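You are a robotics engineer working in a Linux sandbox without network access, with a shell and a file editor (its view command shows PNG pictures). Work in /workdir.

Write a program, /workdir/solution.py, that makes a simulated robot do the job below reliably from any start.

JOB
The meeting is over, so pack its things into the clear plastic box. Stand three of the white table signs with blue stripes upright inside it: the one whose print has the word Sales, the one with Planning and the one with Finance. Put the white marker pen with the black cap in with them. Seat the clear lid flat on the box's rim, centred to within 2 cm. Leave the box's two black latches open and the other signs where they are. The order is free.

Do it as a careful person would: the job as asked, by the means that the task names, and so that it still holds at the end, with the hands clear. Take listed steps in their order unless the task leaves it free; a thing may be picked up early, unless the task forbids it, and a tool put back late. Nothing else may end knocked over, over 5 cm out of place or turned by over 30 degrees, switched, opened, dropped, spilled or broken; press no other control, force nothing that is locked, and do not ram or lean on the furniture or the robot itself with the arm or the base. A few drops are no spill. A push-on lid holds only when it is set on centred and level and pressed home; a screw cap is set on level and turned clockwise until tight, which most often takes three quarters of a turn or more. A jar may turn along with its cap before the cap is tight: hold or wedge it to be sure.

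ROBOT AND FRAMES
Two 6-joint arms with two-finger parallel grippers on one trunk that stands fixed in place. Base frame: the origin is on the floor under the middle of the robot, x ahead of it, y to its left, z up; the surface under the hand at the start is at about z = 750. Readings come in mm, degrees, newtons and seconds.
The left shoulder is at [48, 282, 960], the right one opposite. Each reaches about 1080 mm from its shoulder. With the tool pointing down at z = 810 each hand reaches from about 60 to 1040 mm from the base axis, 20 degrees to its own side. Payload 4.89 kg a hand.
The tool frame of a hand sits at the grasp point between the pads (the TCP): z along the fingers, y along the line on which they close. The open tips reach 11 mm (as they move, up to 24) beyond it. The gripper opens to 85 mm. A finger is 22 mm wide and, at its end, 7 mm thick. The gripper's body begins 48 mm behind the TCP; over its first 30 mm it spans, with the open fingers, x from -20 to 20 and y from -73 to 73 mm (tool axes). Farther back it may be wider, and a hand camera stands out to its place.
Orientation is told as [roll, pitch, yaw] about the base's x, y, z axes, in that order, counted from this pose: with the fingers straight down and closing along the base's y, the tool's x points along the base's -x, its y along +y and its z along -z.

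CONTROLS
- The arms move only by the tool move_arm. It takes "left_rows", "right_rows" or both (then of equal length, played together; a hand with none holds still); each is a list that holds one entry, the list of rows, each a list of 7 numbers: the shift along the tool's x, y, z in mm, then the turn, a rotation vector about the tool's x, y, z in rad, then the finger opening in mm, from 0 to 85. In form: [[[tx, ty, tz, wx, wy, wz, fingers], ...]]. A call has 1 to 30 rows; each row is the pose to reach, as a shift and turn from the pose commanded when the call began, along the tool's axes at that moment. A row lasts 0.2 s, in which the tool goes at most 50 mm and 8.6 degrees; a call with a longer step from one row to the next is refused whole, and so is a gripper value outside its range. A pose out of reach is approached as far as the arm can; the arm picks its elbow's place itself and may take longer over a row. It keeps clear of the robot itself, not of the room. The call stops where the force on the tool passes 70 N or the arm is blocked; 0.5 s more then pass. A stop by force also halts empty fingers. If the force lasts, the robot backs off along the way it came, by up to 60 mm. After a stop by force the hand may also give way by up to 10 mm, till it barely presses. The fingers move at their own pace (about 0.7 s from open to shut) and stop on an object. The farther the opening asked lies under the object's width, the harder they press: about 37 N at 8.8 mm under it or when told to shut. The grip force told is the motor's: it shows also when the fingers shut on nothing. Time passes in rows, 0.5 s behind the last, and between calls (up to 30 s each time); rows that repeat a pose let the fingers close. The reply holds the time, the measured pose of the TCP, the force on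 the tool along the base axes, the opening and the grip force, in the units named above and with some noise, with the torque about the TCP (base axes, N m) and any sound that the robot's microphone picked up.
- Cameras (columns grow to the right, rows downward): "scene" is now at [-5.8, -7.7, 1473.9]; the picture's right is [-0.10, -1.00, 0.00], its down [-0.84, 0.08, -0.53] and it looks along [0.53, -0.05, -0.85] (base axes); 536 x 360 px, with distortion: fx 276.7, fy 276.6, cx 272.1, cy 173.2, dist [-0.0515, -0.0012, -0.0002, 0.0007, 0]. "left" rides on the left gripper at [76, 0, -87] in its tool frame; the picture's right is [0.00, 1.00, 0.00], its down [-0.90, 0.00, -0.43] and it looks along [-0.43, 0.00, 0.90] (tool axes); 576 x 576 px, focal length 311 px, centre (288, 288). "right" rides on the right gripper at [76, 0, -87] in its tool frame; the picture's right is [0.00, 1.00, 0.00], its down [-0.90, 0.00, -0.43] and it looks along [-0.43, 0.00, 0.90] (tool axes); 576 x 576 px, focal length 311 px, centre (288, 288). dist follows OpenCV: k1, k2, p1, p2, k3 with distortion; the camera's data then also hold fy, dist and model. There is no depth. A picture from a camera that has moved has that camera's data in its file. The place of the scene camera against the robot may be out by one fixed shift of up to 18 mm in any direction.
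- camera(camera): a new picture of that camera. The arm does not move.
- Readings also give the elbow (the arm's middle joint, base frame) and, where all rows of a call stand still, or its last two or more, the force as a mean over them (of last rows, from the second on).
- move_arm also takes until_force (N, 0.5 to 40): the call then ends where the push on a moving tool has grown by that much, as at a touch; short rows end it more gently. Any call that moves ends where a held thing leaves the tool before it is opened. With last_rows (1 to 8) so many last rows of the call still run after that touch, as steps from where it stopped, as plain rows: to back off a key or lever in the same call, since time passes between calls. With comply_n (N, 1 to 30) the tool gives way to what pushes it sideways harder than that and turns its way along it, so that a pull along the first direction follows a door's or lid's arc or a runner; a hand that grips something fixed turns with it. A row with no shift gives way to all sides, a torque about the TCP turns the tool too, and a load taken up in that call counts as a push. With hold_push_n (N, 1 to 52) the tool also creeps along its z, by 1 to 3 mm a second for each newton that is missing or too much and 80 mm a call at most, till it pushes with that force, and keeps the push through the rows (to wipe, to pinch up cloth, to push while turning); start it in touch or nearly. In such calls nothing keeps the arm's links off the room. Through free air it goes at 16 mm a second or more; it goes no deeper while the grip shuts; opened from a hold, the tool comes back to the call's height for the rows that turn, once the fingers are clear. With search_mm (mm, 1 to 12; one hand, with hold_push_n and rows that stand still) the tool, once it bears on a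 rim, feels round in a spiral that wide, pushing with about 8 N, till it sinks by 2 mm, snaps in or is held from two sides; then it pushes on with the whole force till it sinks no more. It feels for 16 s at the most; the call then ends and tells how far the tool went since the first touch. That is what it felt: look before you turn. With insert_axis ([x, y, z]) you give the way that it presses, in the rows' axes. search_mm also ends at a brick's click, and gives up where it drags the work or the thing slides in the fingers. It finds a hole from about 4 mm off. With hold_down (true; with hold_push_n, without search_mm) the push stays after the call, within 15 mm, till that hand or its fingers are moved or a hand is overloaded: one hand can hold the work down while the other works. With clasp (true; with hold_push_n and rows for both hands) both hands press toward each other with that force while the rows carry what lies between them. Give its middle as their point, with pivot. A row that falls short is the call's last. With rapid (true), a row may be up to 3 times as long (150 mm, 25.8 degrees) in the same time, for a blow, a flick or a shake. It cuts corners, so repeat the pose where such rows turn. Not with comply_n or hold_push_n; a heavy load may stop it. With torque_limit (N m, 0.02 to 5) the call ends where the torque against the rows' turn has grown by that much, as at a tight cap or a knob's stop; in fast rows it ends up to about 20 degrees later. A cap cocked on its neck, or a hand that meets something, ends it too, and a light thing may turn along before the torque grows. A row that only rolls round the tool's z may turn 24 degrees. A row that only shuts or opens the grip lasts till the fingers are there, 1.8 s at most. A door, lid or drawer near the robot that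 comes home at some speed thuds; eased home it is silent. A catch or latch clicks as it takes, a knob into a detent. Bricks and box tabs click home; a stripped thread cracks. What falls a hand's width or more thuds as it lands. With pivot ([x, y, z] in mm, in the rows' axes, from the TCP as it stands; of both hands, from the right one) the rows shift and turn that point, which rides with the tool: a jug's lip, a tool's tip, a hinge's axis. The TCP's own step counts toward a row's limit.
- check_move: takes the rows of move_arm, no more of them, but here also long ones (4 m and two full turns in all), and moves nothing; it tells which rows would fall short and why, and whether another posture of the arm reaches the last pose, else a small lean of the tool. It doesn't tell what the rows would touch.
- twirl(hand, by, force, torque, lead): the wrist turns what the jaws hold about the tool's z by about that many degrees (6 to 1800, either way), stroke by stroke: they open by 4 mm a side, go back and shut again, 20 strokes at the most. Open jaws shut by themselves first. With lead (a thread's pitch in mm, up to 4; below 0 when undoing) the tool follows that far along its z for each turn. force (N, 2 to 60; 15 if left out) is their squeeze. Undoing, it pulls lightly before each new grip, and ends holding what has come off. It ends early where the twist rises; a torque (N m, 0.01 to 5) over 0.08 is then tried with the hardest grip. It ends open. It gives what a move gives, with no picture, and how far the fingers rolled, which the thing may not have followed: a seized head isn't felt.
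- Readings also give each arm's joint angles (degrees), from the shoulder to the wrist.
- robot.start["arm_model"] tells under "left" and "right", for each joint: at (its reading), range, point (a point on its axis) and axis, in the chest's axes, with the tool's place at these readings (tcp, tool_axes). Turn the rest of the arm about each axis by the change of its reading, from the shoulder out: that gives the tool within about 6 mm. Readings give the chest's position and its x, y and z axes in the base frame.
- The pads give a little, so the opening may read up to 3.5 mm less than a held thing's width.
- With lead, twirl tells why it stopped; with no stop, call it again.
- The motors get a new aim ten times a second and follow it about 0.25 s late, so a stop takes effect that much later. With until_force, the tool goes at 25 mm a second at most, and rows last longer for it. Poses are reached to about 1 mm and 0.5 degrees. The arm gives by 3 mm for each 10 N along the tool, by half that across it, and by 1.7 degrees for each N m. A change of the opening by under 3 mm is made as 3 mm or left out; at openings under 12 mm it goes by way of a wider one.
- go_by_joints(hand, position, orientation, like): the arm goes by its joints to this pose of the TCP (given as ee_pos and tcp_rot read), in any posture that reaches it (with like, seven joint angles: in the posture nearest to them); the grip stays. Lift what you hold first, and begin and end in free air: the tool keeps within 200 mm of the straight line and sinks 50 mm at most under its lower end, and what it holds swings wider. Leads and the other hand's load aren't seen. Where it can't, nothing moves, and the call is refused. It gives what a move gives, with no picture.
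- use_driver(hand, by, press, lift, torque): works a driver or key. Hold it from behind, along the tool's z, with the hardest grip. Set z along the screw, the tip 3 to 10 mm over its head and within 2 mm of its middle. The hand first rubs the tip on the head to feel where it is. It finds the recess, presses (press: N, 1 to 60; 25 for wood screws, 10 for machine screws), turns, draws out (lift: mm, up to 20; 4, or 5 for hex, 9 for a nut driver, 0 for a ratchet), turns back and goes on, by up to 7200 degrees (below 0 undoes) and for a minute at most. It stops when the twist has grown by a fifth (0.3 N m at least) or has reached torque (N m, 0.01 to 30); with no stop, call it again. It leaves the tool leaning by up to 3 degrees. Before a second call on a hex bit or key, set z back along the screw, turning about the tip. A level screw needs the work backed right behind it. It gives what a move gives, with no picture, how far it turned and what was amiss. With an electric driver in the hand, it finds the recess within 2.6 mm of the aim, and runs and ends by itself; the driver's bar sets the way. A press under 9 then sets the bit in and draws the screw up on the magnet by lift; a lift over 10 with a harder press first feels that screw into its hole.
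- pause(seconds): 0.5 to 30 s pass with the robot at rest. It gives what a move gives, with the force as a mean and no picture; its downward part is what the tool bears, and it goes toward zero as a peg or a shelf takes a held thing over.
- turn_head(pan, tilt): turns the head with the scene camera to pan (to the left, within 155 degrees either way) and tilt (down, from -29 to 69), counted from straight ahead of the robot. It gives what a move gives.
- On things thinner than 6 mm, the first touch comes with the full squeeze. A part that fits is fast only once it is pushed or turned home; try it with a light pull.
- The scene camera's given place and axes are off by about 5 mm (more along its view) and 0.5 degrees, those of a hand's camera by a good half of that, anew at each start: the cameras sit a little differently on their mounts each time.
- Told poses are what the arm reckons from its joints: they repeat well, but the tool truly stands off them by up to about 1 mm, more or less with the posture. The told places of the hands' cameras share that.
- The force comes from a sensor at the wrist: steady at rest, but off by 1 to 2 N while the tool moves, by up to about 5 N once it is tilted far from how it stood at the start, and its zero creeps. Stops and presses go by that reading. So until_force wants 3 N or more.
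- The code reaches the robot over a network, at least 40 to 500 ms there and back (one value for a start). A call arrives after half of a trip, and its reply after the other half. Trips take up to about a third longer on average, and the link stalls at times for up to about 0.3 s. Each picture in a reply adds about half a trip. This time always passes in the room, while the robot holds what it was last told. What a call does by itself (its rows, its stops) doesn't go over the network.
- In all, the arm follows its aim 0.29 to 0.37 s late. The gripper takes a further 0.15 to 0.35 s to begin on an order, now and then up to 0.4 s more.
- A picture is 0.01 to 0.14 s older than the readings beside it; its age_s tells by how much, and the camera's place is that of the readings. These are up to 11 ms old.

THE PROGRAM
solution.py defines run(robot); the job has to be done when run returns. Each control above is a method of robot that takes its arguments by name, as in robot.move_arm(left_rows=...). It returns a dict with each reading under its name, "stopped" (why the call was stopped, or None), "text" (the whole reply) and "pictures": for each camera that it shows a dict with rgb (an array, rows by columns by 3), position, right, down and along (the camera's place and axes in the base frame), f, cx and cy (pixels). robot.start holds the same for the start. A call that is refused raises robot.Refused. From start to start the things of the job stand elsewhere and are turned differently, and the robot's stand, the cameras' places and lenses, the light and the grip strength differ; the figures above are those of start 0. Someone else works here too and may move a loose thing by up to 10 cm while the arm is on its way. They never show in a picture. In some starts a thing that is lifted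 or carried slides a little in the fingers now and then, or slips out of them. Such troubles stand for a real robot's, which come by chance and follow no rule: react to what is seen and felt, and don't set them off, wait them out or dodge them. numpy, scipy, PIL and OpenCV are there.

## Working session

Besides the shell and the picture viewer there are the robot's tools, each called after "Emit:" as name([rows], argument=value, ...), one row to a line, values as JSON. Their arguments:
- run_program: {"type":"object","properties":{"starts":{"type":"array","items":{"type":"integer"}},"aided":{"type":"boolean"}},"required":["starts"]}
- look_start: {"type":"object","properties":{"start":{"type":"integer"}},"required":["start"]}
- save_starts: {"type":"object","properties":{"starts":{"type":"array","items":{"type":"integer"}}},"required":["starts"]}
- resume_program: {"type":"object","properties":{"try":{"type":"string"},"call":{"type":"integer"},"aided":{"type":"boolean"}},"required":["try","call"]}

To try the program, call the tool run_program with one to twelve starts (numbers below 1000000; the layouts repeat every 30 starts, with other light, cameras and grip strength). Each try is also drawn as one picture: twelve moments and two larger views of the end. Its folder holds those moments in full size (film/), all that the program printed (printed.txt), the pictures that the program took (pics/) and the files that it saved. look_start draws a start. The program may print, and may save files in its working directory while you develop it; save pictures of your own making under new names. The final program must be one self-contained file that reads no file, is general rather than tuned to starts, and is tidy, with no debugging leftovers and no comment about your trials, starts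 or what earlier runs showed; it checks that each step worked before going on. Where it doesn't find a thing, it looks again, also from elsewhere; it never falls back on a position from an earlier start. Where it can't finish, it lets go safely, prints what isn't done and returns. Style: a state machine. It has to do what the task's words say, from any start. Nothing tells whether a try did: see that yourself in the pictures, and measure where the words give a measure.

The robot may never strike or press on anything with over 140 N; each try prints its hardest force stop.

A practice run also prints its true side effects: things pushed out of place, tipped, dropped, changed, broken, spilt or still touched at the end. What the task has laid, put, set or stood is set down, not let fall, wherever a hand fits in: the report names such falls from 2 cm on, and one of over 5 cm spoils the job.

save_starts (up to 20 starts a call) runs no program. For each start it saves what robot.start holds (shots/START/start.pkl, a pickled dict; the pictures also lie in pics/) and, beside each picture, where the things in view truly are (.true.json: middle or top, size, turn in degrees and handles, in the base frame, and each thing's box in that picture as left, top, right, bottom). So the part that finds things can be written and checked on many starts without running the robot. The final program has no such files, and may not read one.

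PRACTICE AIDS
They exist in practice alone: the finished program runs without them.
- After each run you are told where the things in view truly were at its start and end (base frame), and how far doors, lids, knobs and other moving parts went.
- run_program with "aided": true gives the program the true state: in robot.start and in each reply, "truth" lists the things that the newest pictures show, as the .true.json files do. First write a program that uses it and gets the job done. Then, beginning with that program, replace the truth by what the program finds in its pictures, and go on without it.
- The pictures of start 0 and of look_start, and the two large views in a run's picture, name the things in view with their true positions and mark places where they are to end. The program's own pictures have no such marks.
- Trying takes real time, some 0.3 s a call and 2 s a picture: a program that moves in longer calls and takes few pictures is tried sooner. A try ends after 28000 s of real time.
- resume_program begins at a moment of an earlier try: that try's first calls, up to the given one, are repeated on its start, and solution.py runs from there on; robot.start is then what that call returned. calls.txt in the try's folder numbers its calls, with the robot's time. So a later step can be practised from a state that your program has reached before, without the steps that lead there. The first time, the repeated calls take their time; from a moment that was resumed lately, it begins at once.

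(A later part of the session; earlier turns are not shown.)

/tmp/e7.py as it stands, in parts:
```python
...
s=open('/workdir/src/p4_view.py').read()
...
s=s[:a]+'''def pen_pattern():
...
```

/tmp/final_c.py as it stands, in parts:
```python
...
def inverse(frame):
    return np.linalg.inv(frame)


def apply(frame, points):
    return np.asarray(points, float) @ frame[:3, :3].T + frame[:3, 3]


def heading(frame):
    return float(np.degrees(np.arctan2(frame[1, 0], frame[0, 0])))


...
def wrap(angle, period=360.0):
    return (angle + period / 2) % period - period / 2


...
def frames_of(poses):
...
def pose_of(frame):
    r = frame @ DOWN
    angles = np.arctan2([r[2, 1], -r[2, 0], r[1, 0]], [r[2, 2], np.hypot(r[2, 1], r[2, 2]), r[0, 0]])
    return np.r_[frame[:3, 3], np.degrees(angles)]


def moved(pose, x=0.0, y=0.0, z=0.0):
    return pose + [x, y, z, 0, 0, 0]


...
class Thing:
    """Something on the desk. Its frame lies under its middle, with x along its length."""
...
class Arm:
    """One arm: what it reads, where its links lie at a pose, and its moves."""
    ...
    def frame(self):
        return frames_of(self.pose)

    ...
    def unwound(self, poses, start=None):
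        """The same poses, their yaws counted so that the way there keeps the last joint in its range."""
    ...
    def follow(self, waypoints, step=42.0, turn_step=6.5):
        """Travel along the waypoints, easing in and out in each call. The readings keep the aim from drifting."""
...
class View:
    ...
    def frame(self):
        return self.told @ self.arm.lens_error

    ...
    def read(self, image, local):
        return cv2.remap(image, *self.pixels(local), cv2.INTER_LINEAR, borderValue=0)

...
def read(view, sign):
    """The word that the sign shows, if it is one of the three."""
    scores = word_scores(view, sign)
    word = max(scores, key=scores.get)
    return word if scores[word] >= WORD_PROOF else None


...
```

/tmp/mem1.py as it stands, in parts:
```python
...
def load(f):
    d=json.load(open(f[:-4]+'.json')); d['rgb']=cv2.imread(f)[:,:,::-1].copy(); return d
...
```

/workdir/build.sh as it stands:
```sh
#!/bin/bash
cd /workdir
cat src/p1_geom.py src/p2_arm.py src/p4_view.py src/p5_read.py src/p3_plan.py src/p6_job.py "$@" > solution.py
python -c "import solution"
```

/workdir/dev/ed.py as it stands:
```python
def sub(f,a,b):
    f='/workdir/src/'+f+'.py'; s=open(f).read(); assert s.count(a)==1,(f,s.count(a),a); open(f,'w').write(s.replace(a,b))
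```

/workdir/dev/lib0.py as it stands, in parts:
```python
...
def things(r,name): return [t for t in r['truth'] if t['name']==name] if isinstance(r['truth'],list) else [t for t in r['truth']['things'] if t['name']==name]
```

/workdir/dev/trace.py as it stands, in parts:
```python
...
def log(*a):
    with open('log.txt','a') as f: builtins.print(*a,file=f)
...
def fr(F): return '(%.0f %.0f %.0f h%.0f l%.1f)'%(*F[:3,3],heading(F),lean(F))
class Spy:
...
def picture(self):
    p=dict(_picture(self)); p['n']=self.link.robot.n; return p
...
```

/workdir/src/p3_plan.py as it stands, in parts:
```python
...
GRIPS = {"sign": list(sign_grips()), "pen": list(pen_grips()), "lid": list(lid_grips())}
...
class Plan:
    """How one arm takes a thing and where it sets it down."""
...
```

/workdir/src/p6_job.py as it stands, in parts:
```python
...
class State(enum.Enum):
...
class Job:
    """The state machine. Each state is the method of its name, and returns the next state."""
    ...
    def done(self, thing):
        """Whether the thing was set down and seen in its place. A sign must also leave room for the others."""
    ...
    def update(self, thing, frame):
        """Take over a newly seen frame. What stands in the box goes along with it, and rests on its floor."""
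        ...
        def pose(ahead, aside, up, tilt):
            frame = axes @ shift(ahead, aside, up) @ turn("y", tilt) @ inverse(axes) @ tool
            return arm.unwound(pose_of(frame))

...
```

```bash
cd /workdir && cat > dev/swung.py <<'E'


# ======== practice only: go on from the moment at which the swung pen has been lifted
def run(robot):
    spy=Spy(robot); now=dict(robot.start)
    spy.start=pickle.load(open('/workdir/shots/2/start.pkl','rb')); spy.start['truth']=[]
    job=Job(spy); job.link.last.update({k:v for k,v in now.items() if k!='pictures'})
    lens=pickle.load(open('/workdir/runs/059_start152/lens.pkl','rb'))
    for a in job.arms:
        a.aim=a.pose; a.mount,a.lens_steps,a.lens_error=lens[a.name]
    rec=[r for r in pickle.load(open('/workdir/runs/059_start152/sights.pkl','rb')) if r['n']<=62][-1]
    for t,(k,f,n,l) in zip(job.things[:5],rec['things']): t.frame,t.lost=f,l
    job.things+=[Thing(k,f,n,lost=l) for k,f,n,l in rec['things'][5:]]
    job.surveys=1
    def start(s):
        arm=s.arms[0]; arm.opening=0
        grip=min((g for g in GRIPS['pen'] if g.sag==75 and abs(g.hold[2,2]+1)<1e-6),
                 key=lambda g:np.linalg.norm((arm.frame@inverse(g.hold))[:2,3]-[550,508])+abs(wrap(heading(arm.frame@inverse(g.hold)))))
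        log('model pen',fr(arm.frame@inverse(grip.hold)))
        s.subject=s.pen; s.pen.tries=2; s.transfer=Plan(arm,s.pen,grip,34.,arm.aim)
        arm.load,arm.load_width=s.pen,18.9
        arm.follow([moved(arm.aim,z=grip.sag)],20,4)
        return State.CARRY
    Job.start=start
    _pic=Arm.picture
    def pic(s):
        p=_pic(s); log('      TRUE',[(t['name'],t['centre'],t['tilt']) for t in spy.truth if t['name'] in('marker pen','clear storage box')]); return p
    Arm.picture=pic
    _choose=Job.choose
    Job.choose=lambda s: State.FINISH if s.done(s.pen) else _choose(s)
    job.run()
E
./build.sh dev/trace.py dev/swung.py; (OMP_NUM_THREADS=1 timeout 500 true)
```

```text
(no output)
```

Emit:
resume_program(try="058_start152", call=100, aided=true)

```text
start 152: the program ran to its end; ended at 235 s after 20 calls; force stops 0; side effects: none; picture: runs/061_start152/film.png
truly, at the start (base frame, mm): table sign middle [793.0, -499.0, 804.0], turned -102.0 degrees; storage box top [609.0, 238.0, 754.0], turned -89.0 degrees; table sign middle [537.0, -593.0, 804.0], turned 141.0 degrees; table sign middle [356.0, 124.0, 804.0], turned -99.0 degrees; marker pen middle [558.0, 480.0, 759.0], turned -90.0 degrees; clear box lid middle [514.0, -241.0, 758.0], turned 8.0 degrees; rim of the clear storage box top [609.0, 238.0, 881.0], turned -89.0 degrees; right latch of the clear box middle [614.0, 30.0, 860.0], turned to 158.0 degrees (shut 0.0, open 158.0); clear storage box middle [609.0, 238.0, 822.0], turned -89.0 degrees
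truly, at the end (base frame, mm): table sign middle [793.0, -499.0, 804.0], turned -102.0 degrees; storage box top [609.0, 238.0, 754.0], turned -89.0 degrees; table sign middle [537.0, -593.0, 804.0], turned 141.0 degrees; table sign middle [356.0, 124.0, 804.0], turned -99.0 degrees; marker pen middle [635.0, 148.0, 764.0], turned -89.0 degrees; clear box lid middle [514.0, -241.0, 758.0], turned 8.0 degrees; rim of the clear storage box top [609.0, 238.0, 881.0], turned -89.0 degrees; left latch of the clear box middle [604.0, 446.0, 860.0], turned to 158.0 degrees (shut 0.0, open 158.0)
truly, parts that move: right latch of the clear box turns from 0 (shut) to 158 (open) degrees: 158 at the start, 158 to 158 on the way, 158 at the end; left latch of the clear box turns from 0 (shut) to 158 (open) degrees: 158 at the start, 158 to 158 on the way, 158 at the end; right cable flap turns from 0 (shut) to 100 (open) degrees: -0 at the start, -0 to -0 on the way, -0 at the end
Not done: the Sales sign is not standing in the box; the Planning sign is not standing in the box; the Finance sign is not standing in the box; the lid is not seated on the box.
```

```bash
cd /workdir && cut -c1-220 runs/061_start152/log.txt; ./build.sh; OMP_NUM_THREADS=1 ./py /tmp/h1.py none 2
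```

```text
model pen (550 508 935 h-2 l0.3)
      TRUE [('marker pen', [635.0, 128.0, 1020.0], 92), ('clear storage box', [609.0, 238.0, 822.0], 0)]
    sight #6 box ok str 0.52 share 0.49 moved 1.5  
#1-6 t203 cpu0.4 CARRY  ->SET_DOWN
      #10 move_arm [661.4, 133.9, 783.7] w 18.5 F [0.6, 0.9, 1.8] stopped in row 5 (left hand): the force on the tool changed by as much 
#6-12 t225 cpu0.0 SET_DOWN  
      TRUE [('marker pen', [635.0, 148.0, 764.0], 90), ('clear storage box', [609.0, 238.0, 822.0], 0)]
    sight #15 box ok str 0.89 share 1.00 moved 0.5  
#12-15 t227 cpu0.8 INSPECT box (609 238 750 h91 l0.0) doubt=0 lost=0 done=0 err [-0.1, -0.2, -2.0] yaw+0.3 truetilt 0 
      TRUE [('marker pen', [635.0, 148.0, 764.0], 90), ('clear storage box', [609.0, 238.0, 822.0], 0)]
    sight #18 pen ok str 0.78 share 1.00 moved 25.2  (627 148 754 h-178 l0.0)
#15-18 t231 cpu0.8 INSPECT pen (627 148 754 h-178 l0.0) doubt=0 lost=0 done=1 err [1.4, 0.0, -0.5] yaw+1.3 truetilt 90 
#18-20 t235 cpu0.0 FINISH  ->DONE
PRINT Not done: the Sales sign is not standing in the box; the Planning sign is not standing in the box; the Finance sign is not standing in the box; the lid is not seated on the box.
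failed 0 of 60
```

```bash
cd /workdir && python - <<'E'
s=open('dev/swung.py').read()
s=s.replace("        arm.follow([moved(arm.aim,z=grip.sag)],20,4)\n","        arm.picture(); arm.follow([moved(arm.aim,z=grip.sag)],20,4); arm.picture()\n")
s=s.replace("    _choose=Job.choose\n","""    _pl=Arm.play
    def pl(s,*a,**k):
        r=_pl(s,*a,**k)
        if s.load is not None: log('    at',s.pose.round().tolist()); s.picture()
        return r
    Arm.play=pl
    globals()['ROWS_PER_CALL']=30
    _choose=Job.choose
""")
open('dev/swung.py','w').write(s)
E
./build.sh dev/trace.py dev/swung.py
```

```text
(no output)
```

Emit:
resume_program(try="058_start152", call=100, aided=true)

```text
start 152: the program ran to its end; ended at 237 s after 27 calls; force stops 0; side effects: none; picture: runs/062_start152/film.png
truly, at the start (base frame, mm): table sign middle [793.0, -499.0, 804.0], turned -102.0 degrees; storage box top [609.0, 238.0, 754.0], turned -89.0 degrees; table sign middle [537.0, -593.0, 804.0], turned 141.0 degrees; table sign middle [356.0, 124.0, 804.0], turned -99.0 degrees; marker pen middle [558.0, 480.0, 759.0], turned -90.0 degrees; clear box lid middle [514.0, -241.0, 758.0], turned 8.0 degrees; rim of the clear storage box top [609.0, 238.0, 881.0], turned -89.0 degrees; right latch of the clear box middle [614.0, 30.0, 860.0], turned to 158.0 degrees (shut 0.0, open 158.0); clear storage box middle [609.0, 238.0, 822.0], turned -89.0 degrees
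truly, at the end (base frame, mm): table sign middle [793.0, -499.0, 804.0], turned -102.0 degrees; storage box top [609.0, 238.0, 754.0], turned -89.0 degrees; table sign middle [537.0, -593.0, 804.0], turned 141.0 degrees; table sign middle [356.0, 124.0, 804.0], turned -99.0 degrees; marker pen middle [635.0, 128.0, 763.0], turned -89.0 degrees; clear box lid middle [514.0, -241.0, 758.0], turned 8.0 degrees; rim of the clear storage box top [609.0, 238.0, 881.0], turned -89.0 degrees; left latch of the clear box middle [604.0, 446.0, 860.0], turned to 158.0 degrees (shut 0.0, open 158.0)
truly, parts that move: right latch of the clear box turns from 0 (shut) to 158 (open) degrees: 158 at the start, 158 to 158 on the way, 158 at the end; left latch of the clear box turns from 0 (shut) to 158 (open) degrees: 158 at the start, 158 to 158 on the way, 158 at the end; right cable flap turns from 0 (shut) to 100 (open) degrees: -0 at the start, -0 to -0 on the way, -0 at the end
Not done: the Sales sign is not standing in the box; the Planning sign is not standing in the box; the Finance sign is not standing in the box; the lid is not seated on the box.
```

```bash
cd /workdir && cut -c1-170 runs/062_start152/log.txt; ./build.sh
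```

```text
model pen (550 508 935 h-2 l0.3)
      TRUE [('marker pen', [526.0, 508.0, 945.0], 90), ('clear storage box', [609.0, 238.0, 822.0], 0)]
    at [500.0, 509.0, 1035.0, 0.0, 0.0, 178.0]
      TRUE [('marker pen', [526.0, 508.0, 1021.0], 90), ('clear storage box', [609.0, 238.0, 822.0], 0)]
      TRUE [('marker pen', [526.0, 508.0, 1021.0], 90), ('clear storage box', [609.0, 238.0, 822.0], 0)]
    at [576.0, 366.0, 1035.0, -9.0, -0.0, 90.0]
      TRUE [('marker pen', [579.0, 339.0, 1020.0], 90), ('clear storage box', [609.0, 238.0, 822.0], 0)]
    at [660.0, 133.0, 1034.0, -18.0, 0.0, 1.0]
      TRUE [('marker pen', [634.0, 128.0, 1019.0], 90), ('clear storage box', [609.0, 238.0, 822.0], 0)]
      TRUE [('marker pen', [634.0, 128.0, 1019.0], 90), ('clear storage box', [609.0, 238.0, 822.0], 0)]
    sight #11 box ok str 0.45 share 0.48 moved 2.6  
#4-11 t204 cpu0.5 CARRY  ->SET_DOWN
    at [661.0, 134.0, 788.0, -18.0, -0.0, 1.0]
      TRUE [('marker pen', [635.0, 129.0, 774.0], 90), ('clear storage box', [609.0, 238.0, 822.0], 0)]
      #16 move_arm [661.0, 134.1, 781.2] w 18.9 F [0.3, -0.1, 1.7] stopped in row 8 (left hand): the force on the tool changed by as much 
    at [661.0, 134.0, 781.0, -18.0, 0.0, 1.0]
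      TRUE [('marker pen', [635.0, 129.0, 767.0], 90), ('clear storage box', [609.0, 238.0, 822.0], 0)]
#11-19 t226 cpu0.1 SET_DOWN  
      TRUE [('marker pen', [635.0, 128.0, 763.0], 90), ('clear storage box', [609.0, 238.0, 822.0], 0)]
    sight #22 box ok str 0.90 share 1.00 moved 0.7  
#19-22 t229 cpu0.8 INSPECT box (608 238 750 h91 l0.0) doubt=0 lost=0 done=0 err [-0.5, 0.0, -2.0] yaw+0.3 truetilt 0 
      TRUE [('marker pen', [635.0, 128.0, 763.0], 90), ('clear storage box', [609.0, 238.0, 822.0], 0)]
    sight #25 pen ok str 0.75 share 1.00 moved 16.6  (628 128 754 h-179 l0.0)
#22-25 t233 cpu0.9 INSPECT pen (628 128 754 h-179 l0.0) doubt=0 lost=0 done=1 err [1.7, -0.1, 0.5] yaw-0.0 truetilt 90 
#25-27 t237 cpu0.0 FINISH  ->DONE
PRINT Not done: the Sales sign is not standing in the box; the Planning sign is not standing in the box; the Finance sign is not standing in the box; the lid is not seate
```

```bash
cd /workdir && cat > /tmp/ed2.py <<'E'
from ed import sub
sub('p3_plan','sag=1.5 * abs(along))','sag=abs(along) + 20)')
E
./py /tmp/ed2.py; cat > dev/slant.py <<'E'


# ======== practice only: slant the held pen by 30 degrees behind the program's back, and stop once it is in the box
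def _pairs():
    keys=list(itertools.product((0,-18,18,-36,36,-50,50),(0,180),(0,-15,15,-30,30,-45,45),(0,-8,8,-14,14,-19,19)))
    table=dict(zip(keys,GRIPS['pen'])); out=[]
    for (along,flip,pitch,roll),g in table.items():
        if abs(along)==50 and abs(pitch)==30:
            g0=table[along,flip,0,roll]
            if apply(g0.hold@inverse(g.hold),[-np.sign(along)*67,0,9.5])[2]<0: out.append((g,g0))
    return out
PAIRS=_pairs(); GRIPS['pen']=[g for g,_ in PAIRS]
_take=Job.take
def take(s):
    out=_take(s)
    if s.subject is s.pen:
        arm,plan=s.arm,s.transfer; g0=next(b for a,b in PAIRS if a is plan.grip)
        arm.follow([arm.unwound(pose_of(frames_of(arm.aim)@inverse(plan.grip.hold)@g0.hold))],20,4); plan.grip=g0
    return out
Job.take=take
_pl=Arm.play
def pl(s,*a,**k):
    r=_pl(s,*a,**k)
    if s.load is not None:
        s.picture(); log('    at',s.pose.round().tolist(),[(t['centre'],t['tilt']) for t in s.link.robot.truth if t['name'] in('marker pen','clear storage box')])
    return r
Arm.play=pl
_choose=Job.choose
Job.choose=lambda s: State.FINISH if s.done(s.pen) else _choose(s)
E
./build.sh dev/trace.py dev/slant.py
```

```text
(no output)
```

Emit:
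run_program(starts=[17,21], aided=true)

```text
start 17: the program ran to its end; ended at 1042 s after 466 calls; force stops 0; side effects: none; picture: runs/063_start17/film.png
truly, at the start (base frame, mm): table sign middle [761.0, -230.0, 804.0], turned -67.0 degrees; storage box top [569.0, 221.0, 754.0], turned -89.0 degrees; table sign middle [466.0, -586.0, 804.0], turned 112.0 degrees; table sign middle [362.0, 171.0, 804.0], turned 82.0 degrees; marker pen middle [508.0, 530.0, 759.0], turned -90.0 degrees; clear box lid middle [426.0, -252.0, 758.0], turned 8.0 degrees; rim of the clear storage box top [569.0, 221.0, 881.0], turned -89.0 degrees; left latch of the clear box middle [567.0, 429.0, 860.0], turned to 158.0 degrees (shut 0.0, open 158.0); right latch of the clear box middle [571.0, 13.0, 860.0], turned to 158.0 degrees (shut 0.0, open 158.0); clear storage box middle [569.0, 221.0, 822.0], turned -89.0 degrees; earbud case lid middle [795.0, -462.0, 937.0], turned to -0.0 degrees (shut 0.0, open 100.0); power bank middle [846.0, -391.0, 917.0], turned -133.0 degrees; earbud case middle [795.0, -462.0, 916.0], turned -70.0 degrees; canister flap middle [906.0, -441.0, 1032.0], turned to -0.0 degrees (shut 0.0, open 130.0); yellow canister lid middle [905.0, -442.0, 1020.0], turned -123.0 degrees; wipes canister middle [905.0, -442.0, 963.0], turned -123.0 degrees
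truly, at the end (base frame, mm): table sign middle [571.0, 186.0, 808.0], turned -89.0 degrees; table sign middle [634.0, 187.0, 808.0], turned 91.0 degrees; table sign middle [506.0, 186.0, 808.0], turned 91.0 degrees; marker pen middle [378.0, 489.0, 759.0], turned 60.0 degrees; clear box lid middle [426.0, -252.0, 758.0], turned 8.0 degrees; rim of the clear storage box top [569.0, 221.0, 881.0], turned -89.0 degrees; left latch of the clear box middle [567.0, 429.0, 860.0], turned to 158.0 degrees (shut 0.0, open 158.0); black marker pen cap middle [424.0, 462.0, 759.0], turned 60.0 degrees
truly, parts that move: left latch of the clear box turns from 0 (shut) to 158 (open) degrees: 158 at the start, 158 to 158 on the way, 158 at the end; right latch of the clear box turns from 0 (shut) to 158 (open) degrees: 158 at the start, 158 to 158 on the way, 158 at the end; earbud case lid turns from 0 (shut) to 100 (open) degrees: -0 at the start, -0 to -0 on the way, -0 at the end; canister flap turns from 0 (shut) to 130 (open) degrees: -0 at the start, -0 to -0 on the way, -0 at the end; right cable flap turns from 0 (shut) to 100 (open) degrees: -0 at the start, -0 to -0 on the way, -0 at the end; drawer key turns from 0 (shut) to 90 (open) degrees: 90 at the start, 90 to 90 on the way, 90 at the end; right pedestal top drawer slides from 0 (shut) to 360 (open) mm: 0 at the start, 0 to 0 on the way, 0 at the end
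Setback in SET_DOWN: the pen met something above its place
Setback in SET_DOWN: the pen met something above its place
Setback in SET_DOWN: the pen met something above its place
Setback in SET_DOWN: the pen met something above its place
Setback in SET_DOWN: the pen met something above its place
Setback in SET_DOWN: the pen met something above its place
Not done: the pen is not in the box; the lid is not seated on the box.

start 21: the program ran to its end; ended at 698 s after 397 calls; force stops 0; side effects: none; picture: runs/063_start21/film.png
truly, at the start (base frame, mm): table sign middle [806.0, -266.0, 804.0], turned 89.0 degrees; storage box top [549.0, 214.0, 754.0], turned -91.0 degrees; table sign middle [581.0, -584.0, 804.0], turned -124.0 degrees; table sign middle [334.0, 64.0, 804.0], turned 77.0 degrees; marker pen middle [508.0, 480.0, 759.0], turned -90.0 degrees; clear box lid middle [453.0, -279.0, 758.0], turned 8.0 degrees; rim of the clear storage box top [549.0, 214.0, 881.0], turned -91.0 degrees; clear storage box middle [549.0, 214.0, 822.0], turned -91.0 degrees; right latch of the clear box middle [545.0, 6.0, 860.0], turned to 158.0 degrees (shut 0.0, open 158.0); left latch of the clear box middle [553.0, 422.0, 860.0], turned to 158.0 degrees (shut 0.0, open 158.0)
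truly, at the end (base frame, mm): table sign middle [548.0, 179.0, 808.0], turned 89.0 degrees; table sign middle [613.0, 177.0, 808.0], turned -91.0 degrees; table sign middle [484.0, 180.0, 808.0], turned 89.0 degrees; marker pen middle [482.0, 494.0, 760.0], turned 120.0 degrees; clear box lid middle [453.0, -279.0, 758.0], turned 8.0 degrees; rim of the clear storage box top [549.0, 214.0, 881.0], turned -91.0 degrees; left latch of the clear box middle [553.0, 422.0, 860.0], turned to 158.0 degrees (shut 0.0, open 158.0); black marker pen cap middle [529.0, 520.0, 759.0], turned 120.0 degrees; table sign middle [650.0, 650.0, 804.0], turned -76.0 degrees
truly, parts that move: right latch of the clear box turns from 0 (shut) to 158 (open) degrees: 158 at the start, 158 to 158 on the way, 158 at the end; left latch of the clear box turns from 0 (shut) to 158 (open) degrees: 158 at the start, 158 to 158 on the way, 158 at the end; earbud case lid turns from 0 (shut) to 100 (open) degrees: -0 at the start, -0 to -0 on the way, -0 at the end; canister flap turns from 0 (shut) to 130 (open) degrees: -0 at the start, -0 to -0 on the way, -0 at the end; right cable flap turns from 0 (shut) to 100 (open) degrees: -0 at the start, -0 to -0 on the way, -0 at the end; right pedestal top drawer slides from 0 (shut) to 360 (open) mm: 0 at the start, 0 to 0 on the way, 0 at the end
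Setback in TAKE: the pen slipped out of the fingers
Not done: the pen is not in the box; the lid is not seated on the box.
```

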